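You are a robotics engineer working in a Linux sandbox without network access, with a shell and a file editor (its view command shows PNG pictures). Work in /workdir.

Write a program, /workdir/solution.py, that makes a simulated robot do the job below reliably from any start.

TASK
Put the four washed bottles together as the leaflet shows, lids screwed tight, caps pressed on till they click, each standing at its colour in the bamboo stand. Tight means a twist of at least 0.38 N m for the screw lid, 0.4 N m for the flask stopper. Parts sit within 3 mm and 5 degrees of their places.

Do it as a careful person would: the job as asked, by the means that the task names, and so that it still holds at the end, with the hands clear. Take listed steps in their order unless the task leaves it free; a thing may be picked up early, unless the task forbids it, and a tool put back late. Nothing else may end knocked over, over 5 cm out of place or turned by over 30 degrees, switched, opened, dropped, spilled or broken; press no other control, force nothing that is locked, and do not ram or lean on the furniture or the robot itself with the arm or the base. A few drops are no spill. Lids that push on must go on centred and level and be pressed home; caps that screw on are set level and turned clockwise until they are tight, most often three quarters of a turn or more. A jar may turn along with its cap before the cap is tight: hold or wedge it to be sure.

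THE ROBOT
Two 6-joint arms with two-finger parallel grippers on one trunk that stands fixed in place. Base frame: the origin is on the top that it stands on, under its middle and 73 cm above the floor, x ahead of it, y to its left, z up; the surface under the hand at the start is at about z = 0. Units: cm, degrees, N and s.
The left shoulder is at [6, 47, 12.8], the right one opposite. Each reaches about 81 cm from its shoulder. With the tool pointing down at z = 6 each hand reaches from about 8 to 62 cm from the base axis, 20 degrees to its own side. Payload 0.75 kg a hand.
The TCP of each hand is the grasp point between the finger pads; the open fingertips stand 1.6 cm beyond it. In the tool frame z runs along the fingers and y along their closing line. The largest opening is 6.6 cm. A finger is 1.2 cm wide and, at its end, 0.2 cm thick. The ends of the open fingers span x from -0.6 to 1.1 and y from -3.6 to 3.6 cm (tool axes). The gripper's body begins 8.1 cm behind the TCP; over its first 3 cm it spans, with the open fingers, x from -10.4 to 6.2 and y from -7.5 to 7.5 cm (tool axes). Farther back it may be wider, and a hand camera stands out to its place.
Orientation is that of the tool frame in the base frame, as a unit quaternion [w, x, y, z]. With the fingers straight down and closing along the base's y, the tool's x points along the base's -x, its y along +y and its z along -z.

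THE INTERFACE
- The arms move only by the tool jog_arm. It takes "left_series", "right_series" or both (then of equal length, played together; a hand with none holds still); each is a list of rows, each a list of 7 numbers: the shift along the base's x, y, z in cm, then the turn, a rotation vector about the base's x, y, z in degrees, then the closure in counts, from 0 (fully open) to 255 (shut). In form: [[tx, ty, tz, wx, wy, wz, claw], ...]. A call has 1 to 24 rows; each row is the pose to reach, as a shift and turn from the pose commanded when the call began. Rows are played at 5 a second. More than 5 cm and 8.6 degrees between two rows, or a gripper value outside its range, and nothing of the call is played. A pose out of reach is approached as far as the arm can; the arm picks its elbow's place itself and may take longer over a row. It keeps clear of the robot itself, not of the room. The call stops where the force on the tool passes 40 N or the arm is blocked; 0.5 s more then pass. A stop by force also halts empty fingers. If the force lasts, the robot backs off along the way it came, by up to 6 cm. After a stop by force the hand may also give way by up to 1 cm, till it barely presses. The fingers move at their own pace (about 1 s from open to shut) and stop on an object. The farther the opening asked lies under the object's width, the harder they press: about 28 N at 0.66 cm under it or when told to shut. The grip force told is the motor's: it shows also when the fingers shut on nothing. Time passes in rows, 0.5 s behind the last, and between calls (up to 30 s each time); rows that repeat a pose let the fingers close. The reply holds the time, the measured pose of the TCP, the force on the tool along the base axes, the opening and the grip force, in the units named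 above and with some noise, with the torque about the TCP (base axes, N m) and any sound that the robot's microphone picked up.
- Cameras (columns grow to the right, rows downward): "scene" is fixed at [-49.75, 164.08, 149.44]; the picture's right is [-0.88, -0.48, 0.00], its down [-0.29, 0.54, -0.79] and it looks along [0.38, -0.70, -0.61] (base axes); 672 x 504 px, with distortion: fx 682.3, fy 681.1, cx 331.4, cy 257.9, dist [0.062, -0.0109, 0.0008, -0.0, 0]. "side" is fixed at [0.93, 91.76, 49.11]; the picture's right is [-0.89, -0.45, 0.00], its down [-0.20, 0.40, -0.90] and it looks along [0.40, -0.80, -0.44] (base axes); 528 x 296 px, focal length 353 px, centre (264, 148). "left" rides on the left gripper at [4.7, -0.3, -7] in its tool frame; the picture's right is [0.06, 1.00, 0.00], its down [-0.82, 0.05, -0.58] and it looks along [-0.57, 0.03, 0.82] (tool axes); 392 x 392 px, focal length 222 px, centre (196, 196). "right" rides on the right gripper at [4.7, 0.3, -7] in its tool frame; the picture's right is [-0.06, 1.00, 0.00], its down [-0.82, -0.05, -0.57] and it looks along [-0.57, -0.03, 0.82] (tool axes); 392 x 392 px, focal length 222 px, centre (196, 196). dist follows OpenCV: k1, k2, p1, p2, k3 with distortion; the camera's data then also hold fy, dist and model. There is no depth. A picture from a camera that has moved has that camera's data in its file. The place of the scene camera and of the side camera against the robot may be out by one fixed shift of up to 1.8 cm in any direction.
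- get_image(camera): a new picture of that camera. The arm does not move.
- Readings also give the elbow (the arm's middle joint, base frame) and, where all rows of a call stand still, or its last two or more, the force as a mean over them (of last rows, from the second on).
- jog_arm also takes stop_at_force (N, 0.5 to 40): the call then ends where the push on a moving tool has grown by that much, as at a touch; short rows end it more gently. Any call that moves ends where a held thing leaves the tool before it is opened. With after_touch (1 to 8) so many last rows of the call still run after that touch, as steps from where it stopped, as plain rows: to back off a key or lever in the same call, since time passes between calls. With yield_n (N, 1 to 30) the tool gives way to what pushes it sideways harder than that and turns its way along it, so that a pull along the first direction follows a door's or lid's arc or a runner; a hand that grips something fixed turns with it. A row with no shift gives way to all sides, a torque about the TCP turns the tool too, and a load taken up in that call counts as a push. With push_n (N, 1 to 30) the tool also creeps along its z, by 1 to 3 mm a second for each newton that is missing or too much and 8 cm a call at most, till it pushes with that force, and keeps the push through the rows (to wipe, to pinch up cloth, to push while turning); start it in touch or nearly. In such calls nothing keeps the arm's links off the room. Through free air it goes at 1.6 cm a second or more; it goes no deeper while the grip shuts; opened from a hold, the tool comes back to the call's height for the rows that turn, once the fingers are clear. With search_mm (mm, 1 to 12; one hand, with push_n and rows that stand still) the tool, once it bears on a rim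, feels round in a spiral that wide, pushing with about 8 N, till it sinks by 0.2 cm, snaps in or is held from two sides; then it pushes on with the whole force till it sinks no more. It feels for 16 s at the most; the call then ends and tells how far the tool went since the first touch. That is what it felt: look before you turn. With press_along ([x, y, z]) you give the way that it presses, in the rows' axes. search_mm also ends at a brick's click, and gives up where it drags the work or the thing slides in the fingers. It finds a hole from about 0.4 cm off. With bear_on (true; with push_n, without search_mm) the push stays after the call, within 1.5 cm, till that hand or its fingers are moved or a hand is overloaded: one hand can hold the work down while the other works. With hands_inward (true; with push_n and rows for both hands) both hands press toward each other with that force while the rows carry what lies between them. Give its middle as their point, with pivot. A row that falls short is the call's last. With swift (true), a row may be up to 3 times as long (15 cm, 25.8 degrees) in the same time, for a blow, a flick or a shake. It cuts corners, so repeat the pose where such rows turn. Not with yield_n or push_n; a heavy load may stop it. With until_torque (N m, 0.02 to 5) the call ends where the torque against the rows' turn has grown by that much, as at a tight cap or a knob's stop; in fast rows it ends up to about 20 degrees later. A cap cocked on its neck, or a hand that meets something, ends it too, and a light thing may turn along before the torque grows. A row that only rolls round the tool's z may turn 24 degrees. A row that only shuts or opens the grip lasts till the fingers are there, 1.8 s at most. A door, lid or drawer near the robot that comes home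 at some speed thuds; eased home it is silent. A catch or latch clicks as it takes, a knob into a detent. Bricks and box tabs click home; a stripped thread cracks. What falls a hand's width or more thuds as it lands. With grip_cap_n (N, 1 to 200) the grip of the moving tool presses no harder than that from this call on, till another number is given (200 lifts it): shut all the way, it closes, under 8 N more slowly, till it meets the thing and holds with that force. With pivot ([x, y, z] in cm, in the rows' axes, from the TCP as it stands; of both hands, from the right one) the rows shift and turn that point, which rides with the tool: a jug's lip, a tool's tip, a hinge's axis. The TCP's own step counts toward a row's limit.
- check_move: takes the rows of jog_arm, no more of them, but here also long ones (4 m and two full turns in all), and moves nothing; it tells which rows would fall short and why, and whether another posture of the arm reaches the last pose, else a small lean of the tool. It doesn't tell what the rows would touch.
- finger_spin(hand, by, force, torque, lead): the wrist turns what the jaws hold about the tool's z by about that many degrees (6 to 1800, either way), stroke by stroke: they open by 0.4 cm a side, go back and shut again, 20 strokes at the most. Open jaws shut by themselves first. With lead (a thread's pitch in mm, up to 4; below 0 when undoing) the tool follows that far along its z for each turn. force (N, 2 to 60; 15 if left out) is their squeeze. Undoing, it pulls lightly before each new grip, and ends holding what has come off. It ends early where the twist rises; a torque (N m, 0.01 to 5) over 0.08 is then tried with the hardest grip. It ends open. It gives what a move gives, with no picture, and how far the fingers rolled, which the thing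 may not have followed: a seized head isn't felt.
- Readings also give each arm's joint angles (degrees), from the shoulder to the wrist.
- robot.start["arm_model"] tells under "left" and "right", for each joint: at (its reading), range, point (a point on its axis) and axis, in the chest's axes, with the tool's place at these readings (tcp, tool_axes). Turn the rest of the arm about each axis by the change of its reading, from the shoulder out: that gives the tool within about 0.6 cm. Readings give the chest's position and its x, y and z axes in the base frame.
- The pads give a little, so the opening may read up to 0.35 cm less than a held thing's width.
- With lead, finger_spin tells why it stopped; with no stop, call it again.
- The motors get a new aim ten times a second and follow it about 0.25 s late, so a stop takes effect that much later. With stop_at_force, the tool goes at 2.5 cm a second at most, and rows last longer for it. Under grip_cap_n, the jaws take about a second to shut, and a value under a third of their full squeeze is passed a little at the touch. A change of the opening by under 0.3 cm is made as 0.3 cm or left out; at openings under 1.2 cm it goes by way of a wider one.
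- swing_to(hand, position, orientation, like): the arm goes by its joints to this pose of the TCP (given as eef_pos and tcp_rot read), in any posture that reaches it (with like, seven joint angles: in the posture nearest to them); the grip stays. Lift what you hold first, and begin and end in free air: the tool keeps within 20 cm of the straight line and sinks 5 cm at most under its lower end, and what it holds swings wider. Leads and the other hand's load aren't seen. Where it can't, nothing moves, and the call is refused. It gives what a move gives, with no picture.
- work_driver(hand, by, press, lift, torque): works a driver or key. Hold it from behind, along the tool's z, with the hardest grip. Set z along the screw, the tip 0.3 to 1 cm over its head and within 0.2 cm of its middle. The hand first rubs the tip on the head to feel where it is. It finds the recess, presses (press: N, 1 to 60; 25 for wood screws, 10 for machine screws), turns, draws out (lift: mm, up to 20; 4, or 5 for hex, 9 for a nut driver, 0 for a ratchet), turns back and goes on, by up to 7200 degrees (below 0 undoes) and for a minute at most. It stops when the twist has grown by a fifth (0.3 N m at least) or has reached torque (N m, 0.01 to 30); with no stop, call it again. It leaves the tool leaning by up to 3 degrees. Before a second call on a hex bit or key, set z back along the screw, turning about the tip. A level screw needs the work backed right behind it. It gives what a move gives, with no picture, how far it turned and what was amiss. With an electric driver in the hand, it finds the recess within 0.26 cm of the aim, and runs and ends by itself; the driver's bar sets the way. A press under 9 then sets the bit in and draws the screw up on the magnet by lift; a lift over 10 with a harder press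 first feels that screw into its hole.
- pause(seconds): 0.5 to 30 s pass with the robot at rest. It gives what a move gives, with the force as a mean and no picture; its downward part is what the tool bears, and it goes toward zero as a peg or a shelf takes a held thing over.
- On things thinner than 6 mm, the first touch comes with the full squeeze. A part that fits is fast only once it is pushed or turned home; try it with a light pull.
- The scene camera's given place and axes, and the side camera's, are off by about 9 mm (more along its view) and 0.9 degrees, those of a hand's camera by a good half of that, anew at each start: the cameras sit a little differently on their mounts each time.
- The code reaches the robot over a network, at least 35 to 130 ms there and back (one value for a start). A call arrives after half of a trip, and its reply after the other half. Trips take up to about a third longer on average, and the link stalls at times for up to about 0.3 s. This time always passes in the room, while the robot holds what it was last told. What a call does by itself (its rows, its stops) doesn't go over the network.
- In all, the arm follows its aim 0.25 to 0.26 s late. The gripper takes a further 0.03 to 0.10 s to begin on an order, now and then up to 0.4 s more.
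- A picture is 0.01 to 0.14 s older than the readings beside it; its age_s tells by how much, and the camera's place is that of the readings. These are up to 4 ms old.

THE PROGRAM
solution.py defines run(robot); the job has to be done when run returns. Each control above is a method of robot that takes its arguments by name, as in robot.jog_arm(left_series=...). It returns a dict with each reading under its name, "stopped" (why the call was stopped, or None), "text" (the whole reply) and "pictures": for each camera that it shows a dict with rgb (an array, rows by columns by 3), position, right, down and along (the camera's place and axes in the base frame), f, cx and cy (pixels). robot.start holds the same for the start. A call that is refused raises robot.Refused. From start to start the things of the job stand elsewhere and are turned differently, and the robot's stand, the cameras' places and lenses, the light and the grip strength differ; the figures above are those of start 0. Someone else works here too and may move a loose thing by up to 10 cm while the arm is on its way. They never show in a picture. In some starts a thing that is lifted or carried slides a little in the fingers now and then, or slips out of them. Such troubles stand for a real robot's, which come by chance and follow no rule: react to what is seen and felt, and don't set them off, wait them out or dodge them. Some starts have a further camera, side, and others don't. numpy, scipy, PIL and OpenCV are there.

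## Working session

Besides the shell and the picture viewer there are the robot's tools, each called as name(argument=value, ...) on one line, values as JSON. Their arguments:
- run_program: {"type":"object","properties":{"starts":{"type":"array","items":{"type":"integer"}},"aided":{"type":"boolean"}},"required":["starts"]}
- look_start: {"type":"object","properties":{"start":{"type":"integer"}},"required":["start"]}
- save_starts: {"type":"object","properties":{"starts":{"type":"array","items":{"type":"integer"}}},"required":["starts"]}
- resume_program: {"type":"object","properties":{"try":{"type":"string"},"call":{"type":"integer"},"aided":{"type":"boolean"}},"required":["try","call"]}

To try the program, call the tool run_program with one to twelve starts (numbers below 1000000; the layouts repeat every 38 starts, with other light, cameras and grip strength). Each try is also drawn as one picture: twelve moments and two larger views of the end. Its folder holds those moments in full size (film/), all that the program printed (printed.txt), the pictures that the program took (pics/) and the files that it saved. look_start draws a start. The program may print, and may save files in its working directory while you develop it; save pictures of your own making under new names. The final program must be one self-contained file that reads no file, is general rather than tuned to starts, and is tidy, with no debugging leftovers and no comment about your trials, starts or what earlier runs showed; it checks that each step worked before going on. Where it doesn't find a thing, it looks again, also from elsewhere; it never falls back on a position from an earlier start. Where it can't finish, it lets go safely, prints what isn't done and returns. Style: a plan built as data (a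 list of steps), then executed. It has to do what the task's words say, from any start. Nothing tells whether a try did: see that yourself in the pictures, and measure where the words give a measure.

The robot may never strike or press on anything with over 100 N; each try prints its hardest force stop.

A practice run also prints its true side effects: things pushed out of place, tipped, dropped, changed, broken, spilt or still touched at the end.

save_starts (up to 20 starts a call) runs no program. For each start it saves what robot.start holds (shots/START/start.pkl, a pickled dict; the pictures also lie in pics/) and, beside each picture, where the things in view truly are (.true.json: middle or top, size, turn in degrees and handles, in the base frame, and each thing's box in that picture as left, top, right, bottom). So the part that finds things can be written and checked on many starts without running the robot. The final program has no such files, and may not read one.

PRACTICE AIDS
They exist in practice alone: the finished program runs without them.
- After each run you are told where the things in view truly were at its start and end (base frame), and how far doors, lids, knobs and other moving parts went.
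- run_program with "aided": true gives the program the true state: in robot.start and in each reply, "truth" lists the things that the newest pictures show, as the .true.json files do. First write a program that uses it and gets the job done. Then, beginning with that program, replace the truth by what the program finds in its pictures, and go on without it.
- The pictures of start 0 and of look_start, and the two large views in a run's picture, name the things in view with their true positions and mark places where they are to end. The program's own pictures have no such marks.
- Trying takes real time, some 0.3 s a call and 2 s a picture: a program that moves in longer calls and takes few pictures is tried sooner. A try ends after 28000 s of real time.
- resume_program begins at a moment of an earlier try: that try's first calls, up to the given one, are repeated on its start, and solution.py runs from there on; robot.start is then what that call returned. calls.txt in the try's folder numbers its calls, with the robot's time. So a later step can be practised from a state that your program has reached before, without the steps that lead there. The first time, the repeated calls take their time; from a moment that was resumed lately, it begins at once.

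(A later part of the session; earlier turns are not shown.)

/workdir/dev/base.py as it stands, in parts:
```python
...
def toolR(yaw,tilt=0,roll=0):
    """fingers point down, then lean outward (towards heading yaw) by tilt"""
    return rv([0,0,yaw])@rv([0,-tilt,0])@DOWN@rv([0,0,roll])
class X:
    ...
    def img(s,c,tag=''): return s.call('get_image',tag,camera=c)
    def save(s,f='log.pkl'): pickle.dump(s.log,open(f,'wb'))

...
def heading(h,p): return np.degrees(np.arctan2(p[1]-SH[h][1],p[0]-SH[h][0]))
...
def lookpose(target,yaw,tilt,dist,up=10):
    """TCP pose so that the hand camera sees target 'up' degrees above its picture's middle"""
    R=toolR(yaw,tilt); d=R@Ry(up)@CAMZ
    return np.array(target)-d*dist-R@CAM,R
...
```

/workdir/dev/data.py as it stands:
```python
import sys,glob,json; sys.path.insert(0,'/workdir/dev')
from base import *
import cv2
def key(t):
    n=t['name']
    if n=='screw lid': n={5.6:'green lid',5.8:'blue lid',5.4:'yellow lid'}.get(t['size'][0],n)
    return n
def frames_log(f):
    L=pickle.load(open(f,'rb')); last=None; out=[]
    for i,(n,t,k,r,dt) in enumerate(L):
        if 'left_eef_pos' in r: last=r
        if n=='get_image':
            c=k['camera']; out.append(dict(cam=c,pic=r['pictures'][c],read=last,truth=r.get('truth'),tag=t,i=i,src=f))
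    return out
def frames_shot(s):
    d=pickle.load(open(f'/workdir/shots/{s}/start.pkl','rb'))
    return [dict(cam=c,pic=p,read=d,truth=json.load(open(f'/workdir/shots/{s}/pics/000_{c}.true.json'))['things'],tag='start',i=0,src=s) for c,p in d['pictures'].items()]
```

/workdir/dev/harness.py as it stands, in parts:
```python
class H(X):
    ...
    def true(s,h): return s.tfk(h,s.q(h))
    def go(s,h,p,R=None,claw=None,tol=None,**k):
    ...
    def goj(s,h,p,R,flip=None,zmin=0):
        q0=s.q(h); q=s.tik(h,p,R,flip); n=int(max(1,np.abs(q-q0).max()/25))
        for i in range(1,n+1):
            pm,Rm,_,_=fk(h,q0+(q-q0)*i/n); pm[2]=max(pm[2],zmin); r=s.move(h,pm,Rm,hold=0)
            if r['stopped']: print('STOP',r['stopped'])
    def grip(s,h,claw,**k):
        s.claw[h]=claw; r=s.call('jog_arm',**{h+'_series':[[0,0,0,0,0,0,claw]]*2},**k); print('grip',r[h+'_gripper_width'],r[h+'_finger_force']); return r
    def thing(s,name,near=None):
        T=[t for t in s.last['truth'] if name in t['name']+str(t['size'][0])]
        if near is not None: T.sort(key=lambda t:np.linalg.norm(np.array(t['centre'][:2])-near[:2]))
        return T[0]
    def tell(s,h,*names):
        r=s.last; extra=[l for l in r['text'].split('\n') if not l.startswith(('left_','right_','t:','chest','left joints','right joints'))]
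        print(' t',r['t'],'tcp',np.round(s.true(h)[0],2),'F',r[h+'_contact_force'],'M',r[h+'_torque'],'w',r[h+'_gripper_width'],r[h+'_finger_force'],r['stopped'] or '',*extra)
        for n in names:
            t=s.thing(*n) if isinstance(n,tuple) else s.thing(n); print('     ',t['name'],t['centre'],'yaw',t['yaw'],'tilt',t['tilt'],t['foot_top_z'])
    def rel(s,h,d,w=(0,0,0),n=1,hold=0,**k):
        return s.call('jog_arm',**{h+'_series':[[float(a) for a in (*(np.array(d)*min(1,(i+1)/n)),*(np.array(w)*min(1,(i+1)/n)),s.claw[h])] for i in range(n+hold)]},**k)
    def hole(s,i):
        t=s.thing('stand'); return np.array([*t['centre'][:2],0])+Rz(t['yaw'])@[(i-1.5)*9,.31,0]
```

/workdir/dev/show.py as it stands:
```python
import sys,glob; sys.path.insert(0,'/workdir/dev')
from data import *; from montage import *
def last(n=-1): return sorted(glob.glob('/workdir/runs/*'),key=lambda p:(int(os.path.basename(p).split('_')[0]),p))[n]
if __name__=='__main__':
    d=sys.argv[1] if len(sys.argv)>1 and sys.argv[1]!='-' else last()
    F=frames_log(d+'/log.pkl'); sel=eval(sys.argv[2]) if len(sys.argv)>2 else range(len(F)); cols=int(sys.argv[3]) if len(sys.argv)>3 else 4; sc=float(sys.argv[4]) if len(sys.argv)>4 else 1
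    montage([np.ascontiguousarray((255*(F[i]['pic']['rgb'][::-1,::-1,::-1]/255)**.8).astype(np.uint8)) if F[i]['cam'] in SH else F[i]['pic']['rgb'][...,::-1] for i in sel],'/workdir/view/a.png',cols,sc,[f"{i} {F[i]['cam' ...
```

View /workdir/view/a.png

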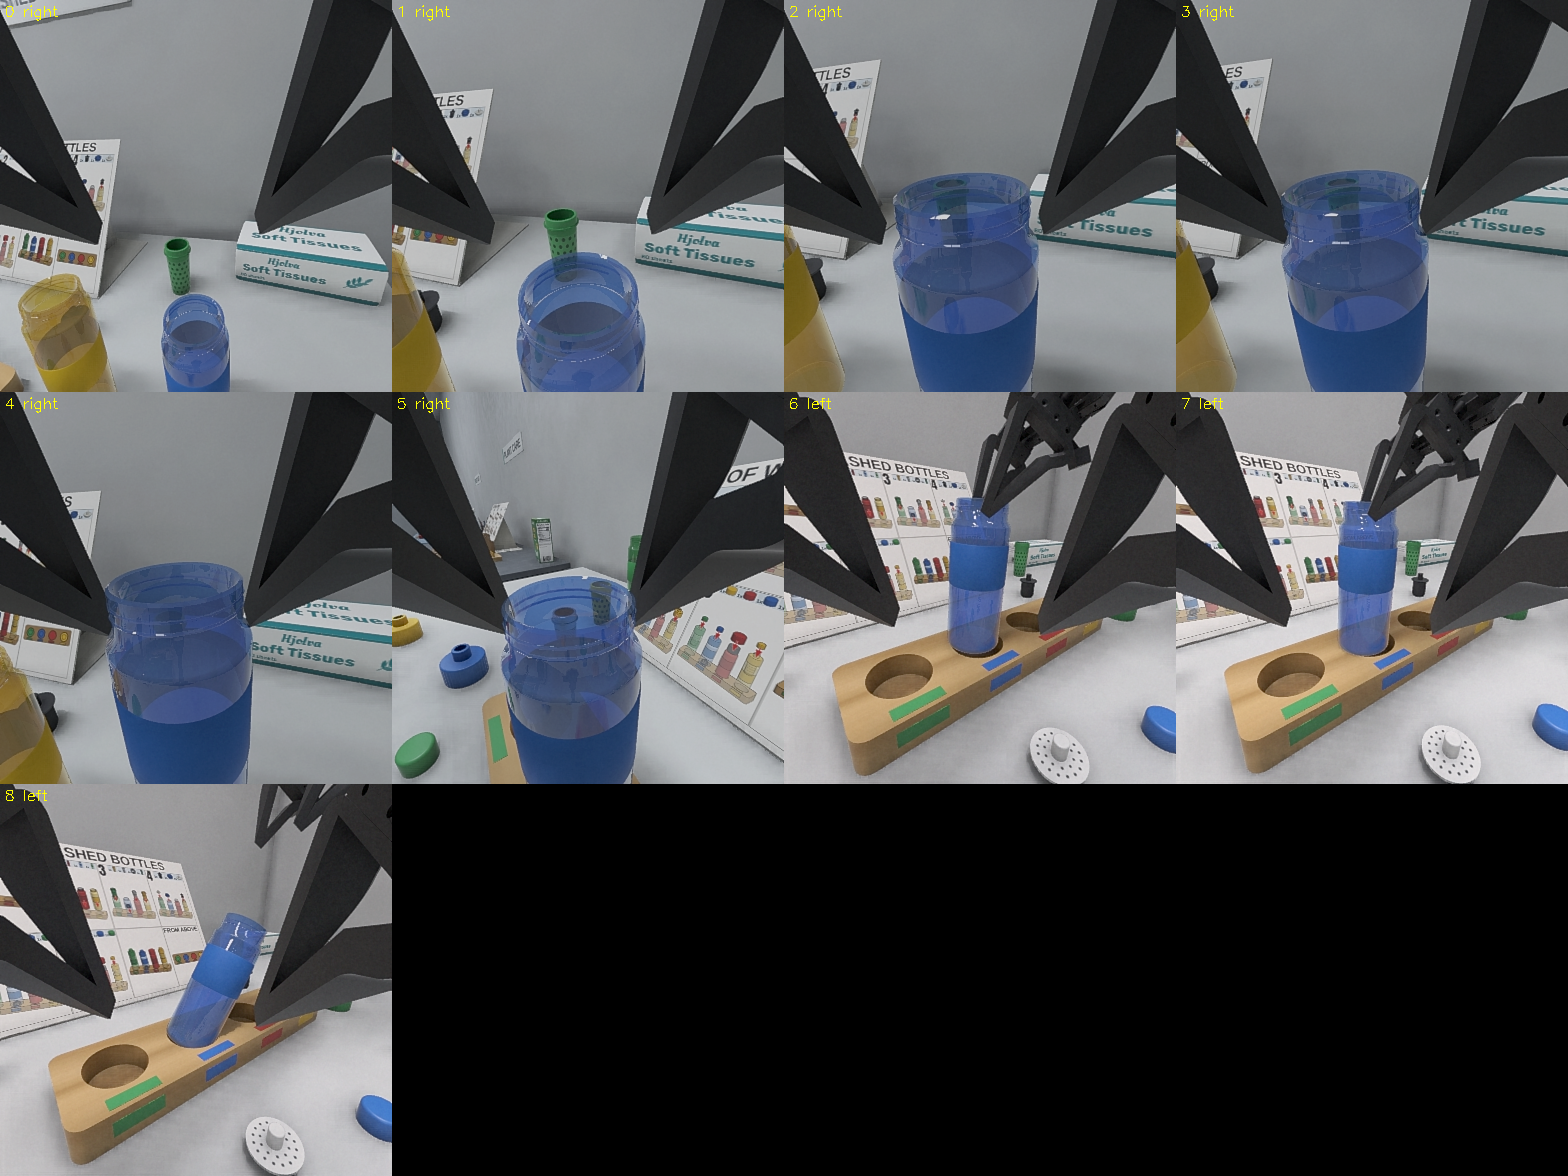

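```bash
cd /workdir; cat > /tmp/e.py <<'E'
def run(robot):
    x=H(robot,2); h='right'; PAD=np.array([.22,0,1.6])
    try:
        x.go('left',[30,25,30],toolR(-30,0))
        b=np.array(x.thing('mixer')['centre']); b[2]=0; R=toolR(heading(h,b),35)
        x.go(h,b+[-6,-2,28],R)
        x.go(h,b+[0,0,19],R,tol=.2)
        g=b+[0,0,13.7]-R@(PAD-[0,0,.4])
        x.go(h,g,R,tol=.12); x.tell(h,'mixer')
        x.grip(h,255); x.tell(h,'mixer'); x.img(h)
        x.go(h,g+[0,0,8],R); x.tell(h,'mixer')
        ho=x.hole(1); x.go(h,[32,-30,25],toolR(40,35)); x.go(h,[26,-12,22],toolR(60,35)); R=toolR(heading(h,ho),35)
        g=ho+[0,0,13.7+4.3]-R@(PAD-[0,0,.4]); x.go(h,g+[0,0,1],R); x.go(h,g,R,tol=.15); x.tell(h,'mixer'); print(ho)
        for i in range(2):
            p,Rt=x.true(h); c=np.array(x.thing('mixer')['centre']); top=p+Rt@(PAD-[0,0,.4]); foot=c+(c-top)*7.5/6.2
            print('foot',foot); g=p+[*(ho-foot)[:2],3.8-foot[2]]; x.go(h,g,R,tol=.1); x.tell(h,'mixer')
        r=x.rel(h,[0,0,0],hold=2,push_n=6,search_mm=6,press_along=[0,0,-1]); x.tell(h,'mixer','stand')
        x.grip(h,0); x.tell(h,'mixer'); x.go(h,g+[-3,-5,6],R); x.go(h,[28,-30,30],toolR(30,0)); x.tell(h,'mixer','stand')
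        h='left'; b=np.array(x.thing('lid5.8')['centre']); b[2]=0; R=toolR(heading(h,b),0)
        x.go(h,b+[0,0,9],R,tol=.2); x.img(h); g=b+[0,0,.9]-R@PAD; x.go(h,g+[0,0,2.5],R,tol=.15); x.go(h,g,R,tol=.15); x.tell(h,'lid5.8'); x.grip(h,255); x.tell(h,'lid5.8'); x.img(h)
        x.go(h,g+[0,0,20],R); x.tell(h,'lid5.8')
        p,Rl=lookpose(np.array([36,12,20]),70,85,22,5); x.goj('right',p,Rl)
        x.go(h,[36,12,27],toolR(-45,0)); x.img('right'); x.img(h); x.tell(h,'lid5.8')
    finally: x.save()
E
cat dev/base.py dev/harness.py /tmp/e.py > solution.py
```

```text
(no output)
```

run_program(starts=[2], aided=true)

```text
start 2: the program ran to its end; ended at 79 s after 50 calls; force stops 0; side effects: wb blue lid is still touched; picture: runs/009_start2/film.png
truly, at the start (base frame, cm): bamboo bottle stand middle [37.2, 3.9, 1.7], turned -94.0 degrees; infuser bottle middle [67.8, 33.7, 8.0], turned -96.0 degrees; fruit basket middle [59.9, -28.4, 4.9], turned 108.0 degrees; pip sieve middle [25.5, 11.2, 1.3], turned 95.0 degrees; mixer bottle middle [42.1, -36.3, 7.5], turned -22.0 degrees; wire mixing ball middle [20.8, 18.7, 1.8], turned 79.0 degrees; strainer middle [29.5, -34.8, 1.3], turned 176.0 degrees; tea flask middle [20.1, 38.6, 8.3], turned -157.0 degrees; tea basket middle [47.2, 29.3, 3.6], turned -90.0 degrees; filter bottle middle [40.5, -24.2, 8.5], turned -94.0 degrees; filter holder middle [57.4, 33.9, 4.1], turned 173.0 degrees; carbon filter middle [48.2, -16.1, 2.6], turned 34.0 degrees; screw lid middle [31.5, -22.2, 2.3], turned 77.0 degrees; spout cap middle [27.8, 22.3, 1.0], turned -107.0 degrees; screw lid middle [32.8, 33.2, 2.2], turned -87.0 degrees; spout cap middle [20.6, 2.1, 1.0], turned 46.0 degrees
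truly, at the end (base frame, cm): bamboo bottle stand middle [37.2, 3.9, 1.7], turned -94.0 degrees; infuser bottle middle [67.8, 33.7, 8.0], turned -96.0 degrees; fruit basket middle [59.9, -28.4, 4.9], turned 108.0 degrees; pip sieve middle [25.5, 11.2, 1.3], turned 95.0 degrees; mixer bottle middle [37.8, 8.4, 8.3], turned 22.0 degrees; wire mixing ball middle [20.8, 18.7, 1.8], turned 79.0 degrees; strainer middle [29.5, -34.8, 1.3], turned 176.0 degrees; tea flask middle [20.1, 38.6, 8.3], turned -157.0 degrees; tea basket middle [47.2, 29.3, 3.6], turned -90.0 degrees; filter bottle middle [40.5, -24.2, 8.5], turned -94.0 degrees; filter holder middle [57.4, 33.9, 4.1], turned 173.0 degrees; carbon filter middle [48.2, -16.1, 2.6], turned 34.0 degrees; screw lid middle [31.5, -22.2, 2.3], turned 77.0 degrees; spout cap middle [27.8, 22.3, 1.0], turned -107.0 degrees; screw lid middle [35.6, 12.7, 27.2], turned -102.0 degrees; spout cap middle [20.6, 2.1, 1.0], turned 46.0 degrees
 
      mixer bottle [42.1, -36.3, 7.5] yaw -22.0 tilt 0 [0.0, 15.0]
grip 5.62 28.5
 t 12.3 tcp [ 41.69 -36.45  14.65] F [-0.9, 0.5, 4.4] M [-0.1, 0.13, 0.01] w 5.62 28.5 
      mixer bottle [42.1, -36.2, 7.5] yaw -22.0 tilt 1 [0.0, 15.1]
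 t 14.0 tcp [ 41.84 -36.45  21.53] F [1.1, 0.7, -5.1] M [0.08, -0.18, 0.01] w 5.62 29.1 
      mixer bottle [42.1, -36.3, 14.4] yaw -22.0 tilt 2 [6.8, 22.0]
go [37.6  7.9 19.1] 7 [0.02 0.03 0.14]
 t 26.5 tcp [37.61  7.98 19.25] F [6.2, 10.8, 2.5] M [-0.23, 0.07, 0.03] w 5.62 29.2 
      mixer bottle [37.9, 8.5, 12.2] yaw 21.0 tilt 1 [4.6, 19.7]
[37.82314899  8.36741372  0.        ]
foot [37.94131285  8.59777986  5.00753357]
go [37.5  7.7 18. ] 0 [-0.    0.05  0.09]
 t 27.6 tcp [37.5   7.8  18.13] F [6.9, 9.9, 0.3] M [-0.24, 0.09, 0.0] w 5.62 28.9 
      mixer bottle [37.8, 8.3, 11.0] yaw 21.0 tilt 1 [3.5, 18.6]
foot [37.8561519   8.36705005  3.71529582]
go [37.5  7.8 18.2] 0 [-0.    0.   -0.05]
 t 28.6 tcp [37.47  7.81 18.16] F [1.5, 3.5, -1.5] M [0.13, -0.1, 0.02] w 5.62 29.6 
      mixer bottle [37.8, 8.3, 11.1] yaw 22.0 tilt 1 [3.5, 18.6]
 t 48.5 tcp [37.2   7.65 15.39] F [-1.4, -5.7, 7.5] M [-0.19, -0.05, 0.03] w 5.62 28.8  the right tool went since the first touch: [-0.21, -0.13, 0.0]
      mixer bottle [37.6, 8.3, 8.4] yaw 23.0 tilt 2 [0.8, 16.0]
      bamboo bottle stand [37.2, 3.9, 1.7] yaw -94.0 tilt 0 [0.0, 3.4]
grip 6.6 0.0
 t 50.6 tcp [37.21  7.66 15.39] F [-0.6, -2.2, -1.6] M [0.15, -0.05, -0.01] w 6.6 0.0 
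      mixer bottle [37.8, 8.4, 8.3] yaw 22.0 tilt 0 [0.8, 15.8]
 t 54.7 tcp [ 28.19 -29.66  32.24] F [2.8, 3.2, 2.2] M [0.12, -0.15, -0.06] w 6.6 0.0 
      mixer bottle [37.8, 8.4, 8.3] yaw 22.0 tilt 0 [0.8, 15.8]
      bamboo bottle stand [37.2, 3.9, 1.7] yaw -94.0 tilt 0 [0.0, 3.4]
go [32.8 33.2  9. ] 1 [0.08 0.14 0.06]
go [33.  33.1  5. ] 2 [-0.06  0.04 -0.11]
go [33.  33.1  2.5] 1 [ 0.04  0.01 -0.02]
 t 62.7 tcp [33.05 33.09  2.48] F [0.1, -0.5, 2.7] M [0.1, 0.1, -0.02] w 6.6 0.0 
      screw lid [32.8, 33.2, 2.2] yaw -87.0 tilt 0 [0.0, 4.4]
grip 5.62 29.5
 t 64.5 tcp [33.02 33.1   2.41] F [1.4, -0.6, 11.0] M [-0.13, 0.4, -0.04] w 5.62 29.5 
      screw lid [32.8, 33.3, 2.2] yaw -87.0 tilt 0 [0.0, 4.4]
 t 66.7 tcp [33.02 32.8  21.35] F [0.2, 0.2, -3.3] M [-0.11, -0.06, 0.0] w 5.6 28.4 
      screw lid [32.7, 33.0, 21.1] yaw -84.0 tilt 2 [18.8, 23.5]
 t 78.5 tcp [35.93 12.43 27.4 ] F [-5.2, 6.5, -6.3] M [-0.09, -0.07, -0.03] w 5.6 27.8 
      screw lid [35.6, 12.7, 27.1] yaw -102.0 tilt 1 [24.9, 29.4]
```

```bash
cd /workdir; d=$(ls -d runs/* | tail -1); head -24 $d/printed.txt; python3 dev/show.py
```

```text
go [ 42.1 -36.3  19. ] 4 [ 0.13 -0.09 -0.1 ]
go [ 41.6 -36.4  14.8] 1 [ 0.05  0.02 -0.03]
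 t 10.6 tcp [ 41.68 -36.42  14.78] F [-0.1, -0.8, 3.6] M [0.0, 0.2, -0.01] w 6.6 0.1 
      mixer bottle [42.1, -36.3, 7.5] yaw -22.0 tilt 0 [0.0, 15.0]
grip 5.62 28.5
 t 12.3 tcp [ 41.69 -36.45  14.65] F [-0.9, 0.5, 4.4] M [-0.1, 0.13, 0.01] w 5.62 28.5 
      mixer bottle [42.1, -36.2, 7.5] yaw -22.0 tilt 1 [0.0, 15.1]
 t 14.0 tcp [ 41.84 -36.45  21.53] F [1.1, 0.7, -5.1] M [0.08, -0.18, 0.01] w 5.62 29.1 
      mixer bottle [42.1, -36.3, 14.4] yaw -22.0 tilt 2 [6.8, 22.0]
go [37.6  7.9 19.1] 7 [0.02 0.03 0.14]
 t 26.5 tcp [37.61  7.98 19.25] F [6.2, 10.8, 2.5] M [-0.23, 0.07, 0.03] w 5.62 29.2 
      mixer bottle [37.9, 8.5, 12.2] yaw 21.0 tilt 1 [4.6, 19.7]
[37.82314899  8.36741372  0.        ]
foot [37.94131285  8.59777986  5.00753357]
go [37.5  7.7 18. ] 0 [-0.    0.05  0.09]
 t 27.6 tcp [37.5   7.8  18.13] F [6.9, 9.9, 0.3] M [-0.24, 0.09, 0.0] w 5.62 28.9 
      mixer bottle [37.8, 8.3, 11.0] yaw 21.0 tilt 1 [3.5, 18.6]
foot [37.8561519   8.36705005  3.71529582]
go [37.5  7.8 18.2] 0 [-0.    0.   -0.05]
 t 28.6 tcp [37.47  7.81 18.16] F [1.5, 3.5, -1.5] M [0.13, -0.1, 0.02] w 5.62 29.6 
      mixer bottle [37.8, 8.3, 11.1] yaw 22.0 tilt 1 [3.5, 18.6]
 t 48.5 tcp [37.2   7.65 15.39] F [-1.4, -5.7, 7.5] M [-0.19, -0.05, 0.03] w 5.62 28.8  the right tool went since the first touch: [-0.21, -0.13, 0.0]
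      mixer bottle [37.6, 8.3, 8.4] yaw 23.0 tilt 2 [0.8, 16.0]
      bamboo bottle stand [37.2, 3.9, 1.7] yaw -94.0 tilt 0 [0.0, 3.4]
```

View /workdir/view/a.png

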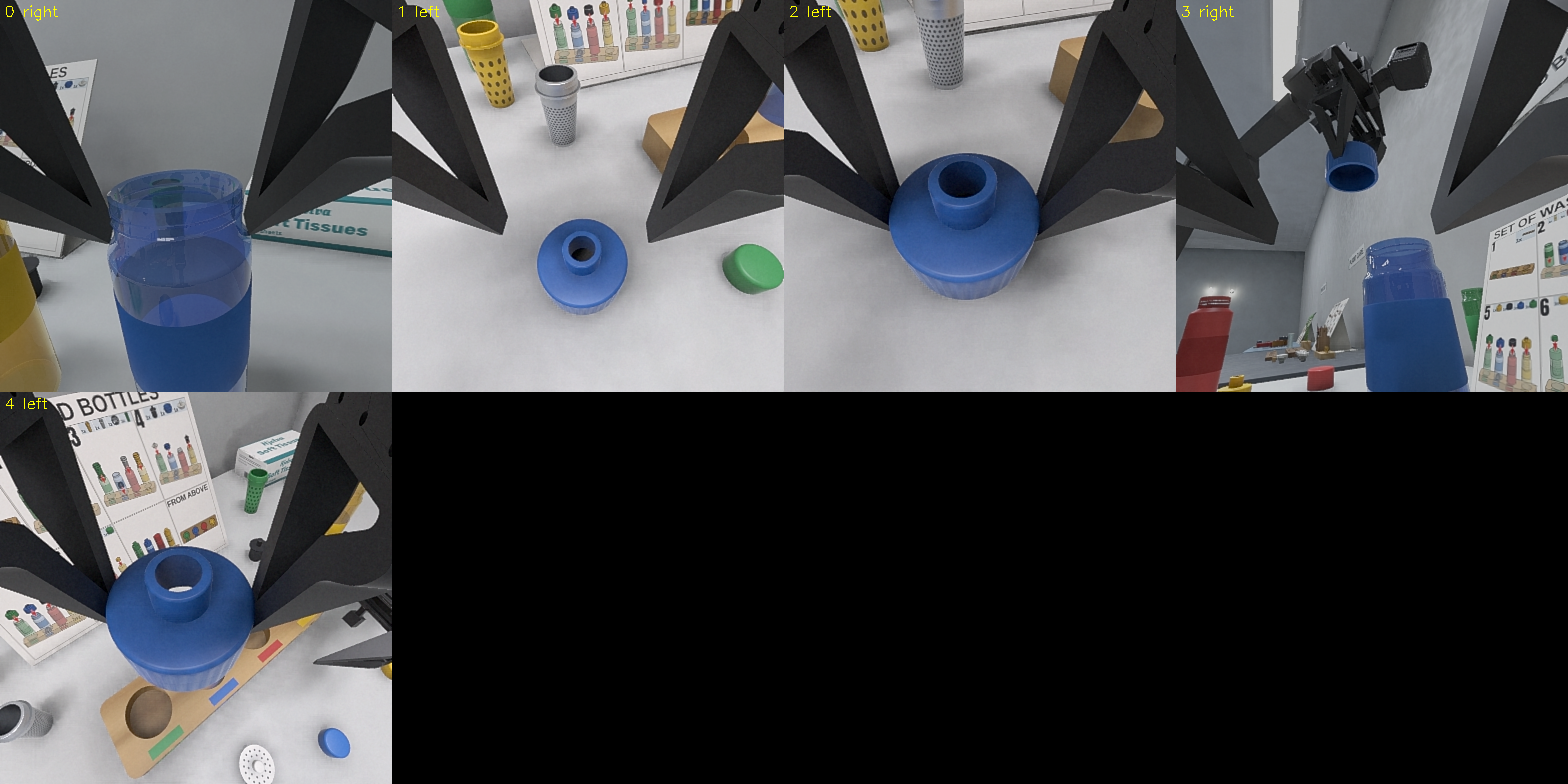

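```bash
cd /workdir; ls; ls dev runs; cat dev/base.py; cat dev/harness.py
```

```text
dev
pics
runs
shots
solution.py
start0
view
dev:
base.py
cal1.pkl
cal2.pkl
cal2.py
data.py
fing.py
fitk.py
harness.py
montage.py
plot.py
show.py
vis0.py

runs:
003_start2
004_start2
005_start12
005_start2
006_start22
006_start7
007_start7
008_start2
009_start2
import time, pickle, os
import numpy as np
from scipy.spatial.transform import Rotation as Rot

def quat2R(q): return Rot.from_quat([q[1],q[2],q[3],q[0]]).as_matrix()
def R2quat(R):
    q=Rot.from_matrix(R).as_quat(); return [q[3],q[0],q[1],q[2]]
def rv(v): return Rot.from_rotvec(np.asarray(v,float),degrees=True).as_matrix()
def R2rv(R): return Rot.from_matrix(R).as_rotvec(degrees=True)
DOWN=np.diag([-1.,1,-1])
def toolR(yaw,tilt=0,roll=0):
    """fingers point down, then lean outward (towards heading yaw) by tilt"""
    return rv([0,0,yaw])@rv([0,-tilt,0])@DOWN@rv([0,0,roll])
class X:
    def __init__(s,robot):
        s.r=robot; s.last=robot.start; s.claw={'left':0,'right':0}; s.log=[]; s.n=0
    def pose(s,h): return np.array(s.last[h+'_eef_pos']),quat2R(s.last[h+'_tcp_rot'])
    def call(s,name,tag='',**k):
        t=time.time(); r=getattr(s.r,name)(**k); s.n+=1
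        if 'left_eef_pos' in r: s.last=r
        s.log.append((name,tag,k,r,time.time()-t)); return r
    def move(s,h,p,R=None,claw=None,step=4.0,hold=1,**k):
        p0,R0=s.pose(h); d=np.array(p,float)-p0; w=R2rv(R@R0.T) if R is not None else np.zeros(3)
        if claw is not None: s.claw[h]=claw
        n=int(max(1,np.ceil(np.linalg.norm(d)/step),np.ceil(np.linalg.norm(w)/8)))
        if n+hold>24:
            s.move(h,p0+d/2,rv(w/2)@R0,step=step,hold=0,**k); return s.move(h,p,R,step=step,hold=hold,**k)
        rows=[[*(d*min(1,(i+1)/n)),*(w*min(1,(i+1)/n)),s.claw[h]] for i in range(n+hold)]
        return s.call('jog_arm',**{h+'_series':[[float(a) for a in r] for r in rows]},**k)
    def img(s,c,tag=''): return s.call('get_image',tag,camera=c)
    def save(s,f='log.pkl'): pickle.dump(s.log,open(f,'wb'))

SGN={'left':-1,'right':1}
SH={'left':np.array([6,47,12.8]),'right':np.array([6,-47,12.8])}
L1=np.hypot(30,6); A1=np.degrees(np.arctan2(6,30)); L2=30.0; L3=19.97
def Rz(a):
    c,s=np.cos(np.radians(a)),np.sin(np.radians(a)); return np.array([[c,-s,0],[s,c,0],[0,0,1]])
def Ry(a):
    c,s=np.cos(np.radians(a)),np.sin(np.radians(a)); return np.array([[c,0,s],[0,1,0],[-s,0,c]])
def fk(h,q):
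    s=SGN[h]; q1,q2,_,q4,q5,q6,q7=q
    R=Rz(s*q1); e=SH[h]+R@Ry(q2+A1)[:,2]*L1
    R=R@Ry(q2+q4); w=e+R[:,2]*L2
    R=R@Rz(s*q5)@Ry(q6)@Rz(s*q7)
    return w+R[:,2]*L3,R,e,w
LIM=np.array([[-175,175],[-104,70],[0,0],[2,178],[-175,175],[-105,126],[-175,175.]])
def ik(h,p,R,flip=False):
    s=SGN[h]; w=np.array(p)-R[:,2]*L3-SH[h]; r=np.hypot(w[0],w[1]); d=np.hypot(r,w[2])
    if d>L1+L2-0.05: return None
    psi=np.degrees(np.arctan2(w[1],w[0]))
    b=np.degrees(np.arccos(np.clip((d*d-L1*L1-L2*L2)/(2*L1*L2),-1,1)))
    a=np.degrees(np.arctan2(r,w[2])-np.arctan2(L2*np.sin(np.radians(b)),L1+L2*np.cos(np.radians(b))))
    M=(Rz(psi)@Ry(a+b)).T@R
    q6=np.degrees(np.arccos(np.clip(M[2,2],-1,1))); sg=-1 if flip else 1
    q5=np.degrees(np.arctan2(sg*M[1,2],sg*M[0,2])); q7=np.degrees(np.arctan2(sg*M[2,1],-sg*M[2,0]))
    return np.array([s*psi,a-A1,0,b+A1,s*q5,sg*q6,s*q7])
def ok(q,m=2): return q is not None and all(LIM[i,0]+m<=q[i]<=LIM[i,1]-m for i in (0,1,3,4,5,6))
def heading(h,p): return np.degrees(np.arctan2(p[1]-SH[h][1],p[0]-SH[h][0]))
CAM=np.array([4.7,0,-7.]); CAMZ=np.array([-0.57,0,0.82])
def lookpose(target,yaw,tilt,dist,up=10):
    """TCP pose so that the hand camera sees target 'up' degrees above its picture's middle"""
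    R=toolR(yaw,tilt); d=R@Ry(up)@CAMZ
    return np.array(target)-d*dist-R@CAM,R
JJ=[0,1,3,4,5,6]
def jac(h,q):
    p,R,_,_=fk(h,q); M=np.zeros((6,6))
    for k,j in enumerate(JJ):
        q2=np.array(q,float); q2[j]+=.01; p2,R2,_,_=fk(h,q2); M[:3,k]=(p2-p)/.01; M[3:,k]=R2rv(R2@R.T)/.01
    return M
def jtorque(h,r):
    M=jac(h,r[h+'_joint angles']); return (M[:3].T@r[h+'_contact_force'])*(180/np.pi)/100+M[3:].T@r[h+'_torque']
class H(X):
    def __init__(s,robot,start):
        X.__init__(s,robot); C=pickle.load(open('/workdir/dev/cal2.pkl','rb')); s.C={h:C[start,h] for h in SH}
        for h in SH:
            if s.last[h+'_gripper_width']<6.4 and s.last[h+'_finger_force']>3: s.claw[h]=255
    def q(s,h):
        q=np.array(s.last[h+'_joint angles']); p,R=s.pose(h); 
        for _ in range(2):
            p0,R0,_,_=fk(h,q); M=jac(h,q); A=np.vstack([M[:3]/.015,M[3:]/.08,np.eye(6)/.05]); b=np.r_[(p-p0)/.015,R2rv(R@R0.T)/.08,(np.array(s.last[h+'_joint angles'])-q)[JJ]/.05]
            q[JJ]+=np.linalg.lstsq(A,b,rcond=None)[0]
        return q
    def tfk(s,h,q):
        x=s.C[h]; q=np.array(q,float); q[JJ]+=x[:6]; p,R,_,_=fk(h,q); B=rv([x[6],x[7],0]); return B@(p-SH[h])+SH[h]+x[8:11],B@R
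    def tik(s,h,p,R,flip=None):
        x=s.C[h]; B=rv([x[6],x[7],0]); q=ik(h,B.T@(np.array(p)-SH[h]-x[8:11])+SH[h],B.T@R,s.last[h+'_joint angles'][5]<0 if flip is None else flip)
        q[JJ]-=x[:6]; return q
    def true(s,h): return s.tfk(h,s.q(h))
    def go(s,h,p,R=None,claw=None,tol=None,**k):
        R=s.true(h)[1] if R is None else R; q=s.tik(h,p,R); pr,Rr,_,_=fk(h,q)
        r=s.move(h,pr,Rr,claw,**k)
        if r['stopped']: print('STOP',r['stopped'])
        for i in range(12 if tol else 0):
            p1,R1=s.pose(h)
            if np.linalg.norm(p1-pr)<tol and np.linalg.norm(R2rv(Rr@R1.T))<tol*6: break
            r=s.move(h,pr,Rr,hold=0)
        if tol: print('go',np.round(p,1),i,np.round(s.pose(h)[0]-pr,2))
        return r
    def goj(s,h,p,R,flip=None,zmin=0):
        q0=s.q(h); q=s.tik(h,p,R,flip); n=int(max(1,np.abs(q-q0).max()/25))
        for i in range(1,n+1):
            pm,Rm,_,_=fk(h,q0+(q-q0)*i/n); pm[2]=max(pm[2],zmin); r=s.move(h,pm,Rm,hold=0)
            if r['stopped']: print('STOP',r['stopped'])
    def grip(s,h,claw,**k):
        s.claw[h]=claw; r=s.call('jog_arm',**{h+'_series':[[0,0,0,0,0,0,claw]]*2},**k); print('grip',r[h+'_gripper_width'],r[h+'_finger_force']); return r
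    def thing(s,name,near=None):
        T=[t for t in s.last['truth'] if name in t['name']+str(t['size'][0])]
        if near is not None: T.sort(key=lambda t:np.linalg.norm(np.array(t['centre'][:2])-near[:2]))
        return T[0]
    def tell(s,h,*names):
        r=s.last; extra=[l for l in r['text'].split('\n') if not l.startswith(('left_','right_','t:','chest','left joints','right joints'))]
        print(' t',r['t'],'tcp',np.round(s.true(h)[0],2),'F',r[h+'_contact_force'],'M',r[h+'_torque'],'w',r[h+'_gripper_width'],r[h+'_finger_force'],r['stopped'] or '',*extra)
        for n in names:
            t=s.thing(*n) if isinstance(n,tuple) else s.thing(n); print('     ',t['name'],t['centre'],'yaw',t['yaw'],'tilt',t['tilt'],t['foot_top_z'])
    def rel(s,h,d,w=(0,0,0),n=1,hold=0,**k):
        return s.call('jog_arm',**{h+'_series':[[float(a) for a in (*(np.array(d)*min(1,(i+1)/n)),*(np.array(w)*min(1,(i+1)/n)),s.claw[h])] for i in range(n+hold)]},**k)
    def hole(s,i):
        t=s.thing('stand'); return np.array([*t['centre'][:2],0])+Rz(t['yaw'])@[(i-1.5)*9,.31,0]
```

```bash
cd /workdir; cat /tmp/e.py; cat dev/show.py; cat runs/009_start2/printed.txt | tail -60; cat runs/009_start2/calls.txt | tail -20
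```

```text
def run(robot):
    x=H(robot,2); h='right'; PAD=np.array([.22,0,1.6])
    try:
        x.go('left',[30,25,30],toolR(-30,0))
        b=np.array(x.thing('mixer')['centre']); b[2]=0; R=toolR(heading(h,b),35)
        x.go(h,b+[-6,-2,28],R)
        x.go(h,b+[0,0,19],R,tol=.2)
        g=b+[0,0,13.7]-R@(PAD-[0,0,.4])
        x.go(h,g,R,tol=.12); x.tell(h,'mixer')
        x.grip(h,255); x.tell(h,'mixer'); x.img(h)
        x.go(h,g+[0,0,8],R); x.tell(h,'mixer')
        ho=x.hole(1); x.go(h,[32,-30,25],toolR(40,35)); x.go(h,[26,-12,22],toolR(60,35)); R=toolR(heading(h,ho),35)
        g=ho+[0,0,13.7+4.3]-R@(PAD-[0,0,.4]); x.go(h,g+[0,0,1],R); x.go(h,g,R,tol=.15); x.tell(h,'mixer'); print(ho)
        for i in range(2):
            p,Rt=x.true(h); c=np.array(x.thing('mixer')['centre']); top=p+Rt@(PAD-[0,0,.4]); foot=c+(c-top)*7.5/6.2
            print('foot',foot); g=p+[*(ho-foot)[:2],3.8-foot[2]]; x.go(h,g,R,tol=.1); x.tell(h,'mixer')
        r=x.rel(h,[0,0,0],hold=2,push_n=6,search_mm=6,press_along=[0,0,-1]); x.tell(h,'mixer','stand')
        x.grip(h,0); x.tell(h,'mixer'); x.go(h,g+[-3,-5,6],R); x.go(h,[28,-30,30],toolR(30,0)); x.tell(h,'mixer','stand')
        h='left'; b=np.array(x.thing('lid5.8')['centre']); b[2]=0; R=toolR(heading(h,b),0)
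        x.go(h,b+[0,0,9],R,tol=.2); x.img(h); g=b+[0,0,.9]-R@PAD; x.go(h,g+[0,0,2.5],R,tol=.15); x.go(h,g,R,tol=.15); x.tell(h,'lid5.8'); x.grip(h,255); x.tell(h,'lid5.8'); x.img(h)
        x.go(h,g+[0,0,20],R); x.tell(h,'lid5.8')
        p,Rl=lookpose(np.array([36,12,20]),70,85,22,5); x.goj('right',p,Rl)
        x.go(h,[36,12,27],toolR(-45,0)); x.img('right'); x.img(h); x.tell(h,'lid5.8')
    finally: x.save()
import sys,glob; sys.path.insert(0,'/workdir/dev')
from data import *; from montage import *
def last(n=-1): return sorted(glob.glob('/workdir/runs/*'),key=lambda p:(int(os.path.basename(p).split('_')[0]),p))[n]
if __name__=='__main__':
    d=sys.argv[1] if len(sys.argv)>1 and sys.argv[1]!='-' else last()
    F=frames_log(d+'/log.pkl'); sel=eval(sys.argv[2]) if len(sys.argv)>2 else range(len(F)); cols=int(sys.argv[3]) if len(sys.argv)>3 else 4; sc=float(sys.argv[4]) if len(sys.argv)>4 else 1
    montage([np.ascontiguousarray((255*(F[i]['pic']['rgb'][::-1,::-1,::-1]/255)**.8).astype(np.uint8)) if F[i]['cam'] in SH else F[i]['pic']['rgb'][...,::-1] for i in sel],'/workdir/view/a.png',cols,sc,[f"{i} {F[i]['cam']} {F[i]['tag']}" for i in sel])
go [ 42.1 -36.3  19. ] 4 [ 0.13 -0.09 -0.1 ]
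go [ 41.6 -36.4  14.8] 1 [ 0.05  0.02 -0.03]
 t 10.6 tcp [ 41.68 -36.42  14.78] F [-0.1, -0.8, 3.6] M [0.0, 0.2, -0.01] w 6.6 0.1 
      mixer bottle [42.1, -36.3, 7.5] yaw -22.0 tilt 0 [0.0, 15.0]
grip 5.62 28.5
 t 12.3 tcp [ 41.69 -36.45  14.65] F [-0.9, 0.5, 4.4] M [-0.1, 0.13, 0.01] w 5.62 28.5 
      mixer bottle [42.1, -36.2, 7.5] yaw -22.0 tilt 1 [0.0, 15.1]
 t 14.0 tcp [ 41.84 -36.45  21.53] F [1.1, 0.7, -5.1] M [0.08, -0.18, 0.01] w 5.62 29.1 
      mixer bottle [42.1, -36.3, 14.4] yaw -22.0 tilt 2 [6.8, 22.0]
go [37.6  7.9 19.1] 7 [0.02 0.03 0.14]
 t 26.5 tcp [37.61  7.98 19.25] F [6.2, 10.8, 2.5] M [-0.23, 0.07, 0.03] w 5.62 29.2 
      mixer bottle [37.9, 8.5, 12.2] yaw 21.0 tilt 1 [4.6, 19.7]
[37.82314899  8.36741372  0.        ]
foot [37.94131285  8.59777986  5.00753357]
go [37.5  7.7 18. ] 0 [-0.    0.05  0.09]
 t 27.6 tcp [37.5   7.8  18.13] F [6.9, 9.9, 0.3] M [-0.24, 0.09, 0.0] w 5.62 28.9 
      mixer bottle [37.8, 8.3, 11.0] yaw 21.0 tilt 1 [3.5, 18.6]
foot [37.8561519   8.36705005  3.71529582]
go [37.5  7.8 18.2] 0 [-0.    0.   -0.05]
 t 28.6 tcp [37.47  7.81 18.16] F [1.5, 3.5, -1.5] M [0.13, -0.1, 0.02] w 5.62 29.6 
      mixer bottle [37.8, 8.3, 11.1] yaw 22.0 tilt 1 [3.5, 18.6]
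 t 48.5 tcp [37.2   7.65 15.39] F [-1.4, -5.7, 7.5] M [-0.19, -0.05, 0.03] w 5.62 28.8  the right tool went since the first touch: [-0.21, -0.13, 0.0]
      mixer bottle [37.6, 8.3, 8.4] yaw 23.0 tilt 2 [0.8, 16.0]
      bamboo bottle stand [37.2, 3.9, 1.7] yaw -94.0 tilt 0 [0.0, 3.4]
grip 6.6 0.0
 t 50.6 tcp [37.21  7.66 15.39] F [-0.6, -2.2, -1.6] M [0.15, -0.05, -0.01] w 6.6 0.0 
      mixer bottle [37.8, 8.4, 8.3] yaw 22.0 tilt 0 [0.8, 15.8]
 t 54.7 tcp [ 28.19 -29.66  32.24] F [2.8, 3.2, 2.2] M [0.12, -0.15, -0.06] w 6.6 0.0 
      mixer bottle [37.8, 8.4, 8.3] yaw 22.0 tilt 0 [0.8, 15.8]
      bamboo bottle stand [37.2, 3.9, 1.7] yaw -94.0 tilt 0 [0.0, 3.4]
go [32.8 33.2  9. ] 1 [0.08 0.14 0.06]
go [33.  33.1  5. ] 2 [-0.06  0.04 -0.11]
go [33.  33.1  2.5] 1 [ 0.04  0.01 -0.02]
 t 62.7 tcp [33.05 33.09  2.48] F [0.1, -0.5, 2.7] M [0.1, 0.1, -0.02] w 6.6 0.0 
      screw lid [32.8, 33.2, 2.2] yaw -87.0 tilt 0 [0.0, 4.4]
grip 5.62 29.5
 t 64.5 tcp [33.02 33.1   2.41] F [1.4, -0.6, 11.0] M [-0.13, 0.4, -0.04] w 5.62 29.5 
      screw lid [32.8, 33.3, 2.2] yaw -87.0 tilt 0 [0.0, 4.4]
 t 66.7 tcp [33.02 32.8  21.35] F [0.2, 0.2, -3.3] M [-0.11, -0.06, 0.0] w 5.6 28.4 
      screw lid [32.7, 33.0, 21.1] yaw -84.0 tilt 2 [18.8, 23.5]
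 t 78.5 tcp [35.93 12.43 27.4 ] F [-5.2, 6.5, -6.3] M [-0.09, -0.07, -0.03] w 5.6 27.8 
      screw lid [35.6, 12.7, 27.1] yaw -102.0 tilt 1 [24.9, 29.4]
31 57.7 s jog_arm
32 57.8 s get_image
33 59.1 s jog_arm
34 59.9 s jog_arm
35 60.8 s jog_arm
36 61.9 s jog_arm
37 62.7 s jog_arm
38 64.5 s jog_arm
39 64.7 s get_image
40 66.7 s jog_arm
41 68.4 s jog_arm
42 70.0 s jog_arm
43 71.5 s jog_arm
44 72.8 s jog_arm
45 74.0 s jog_arm
46 75.2 s jog_arm
47 76.5 s jog_arm
48 78.5 s jog_arm
49 78.7 s get_image
50 78.8 s get_image
```

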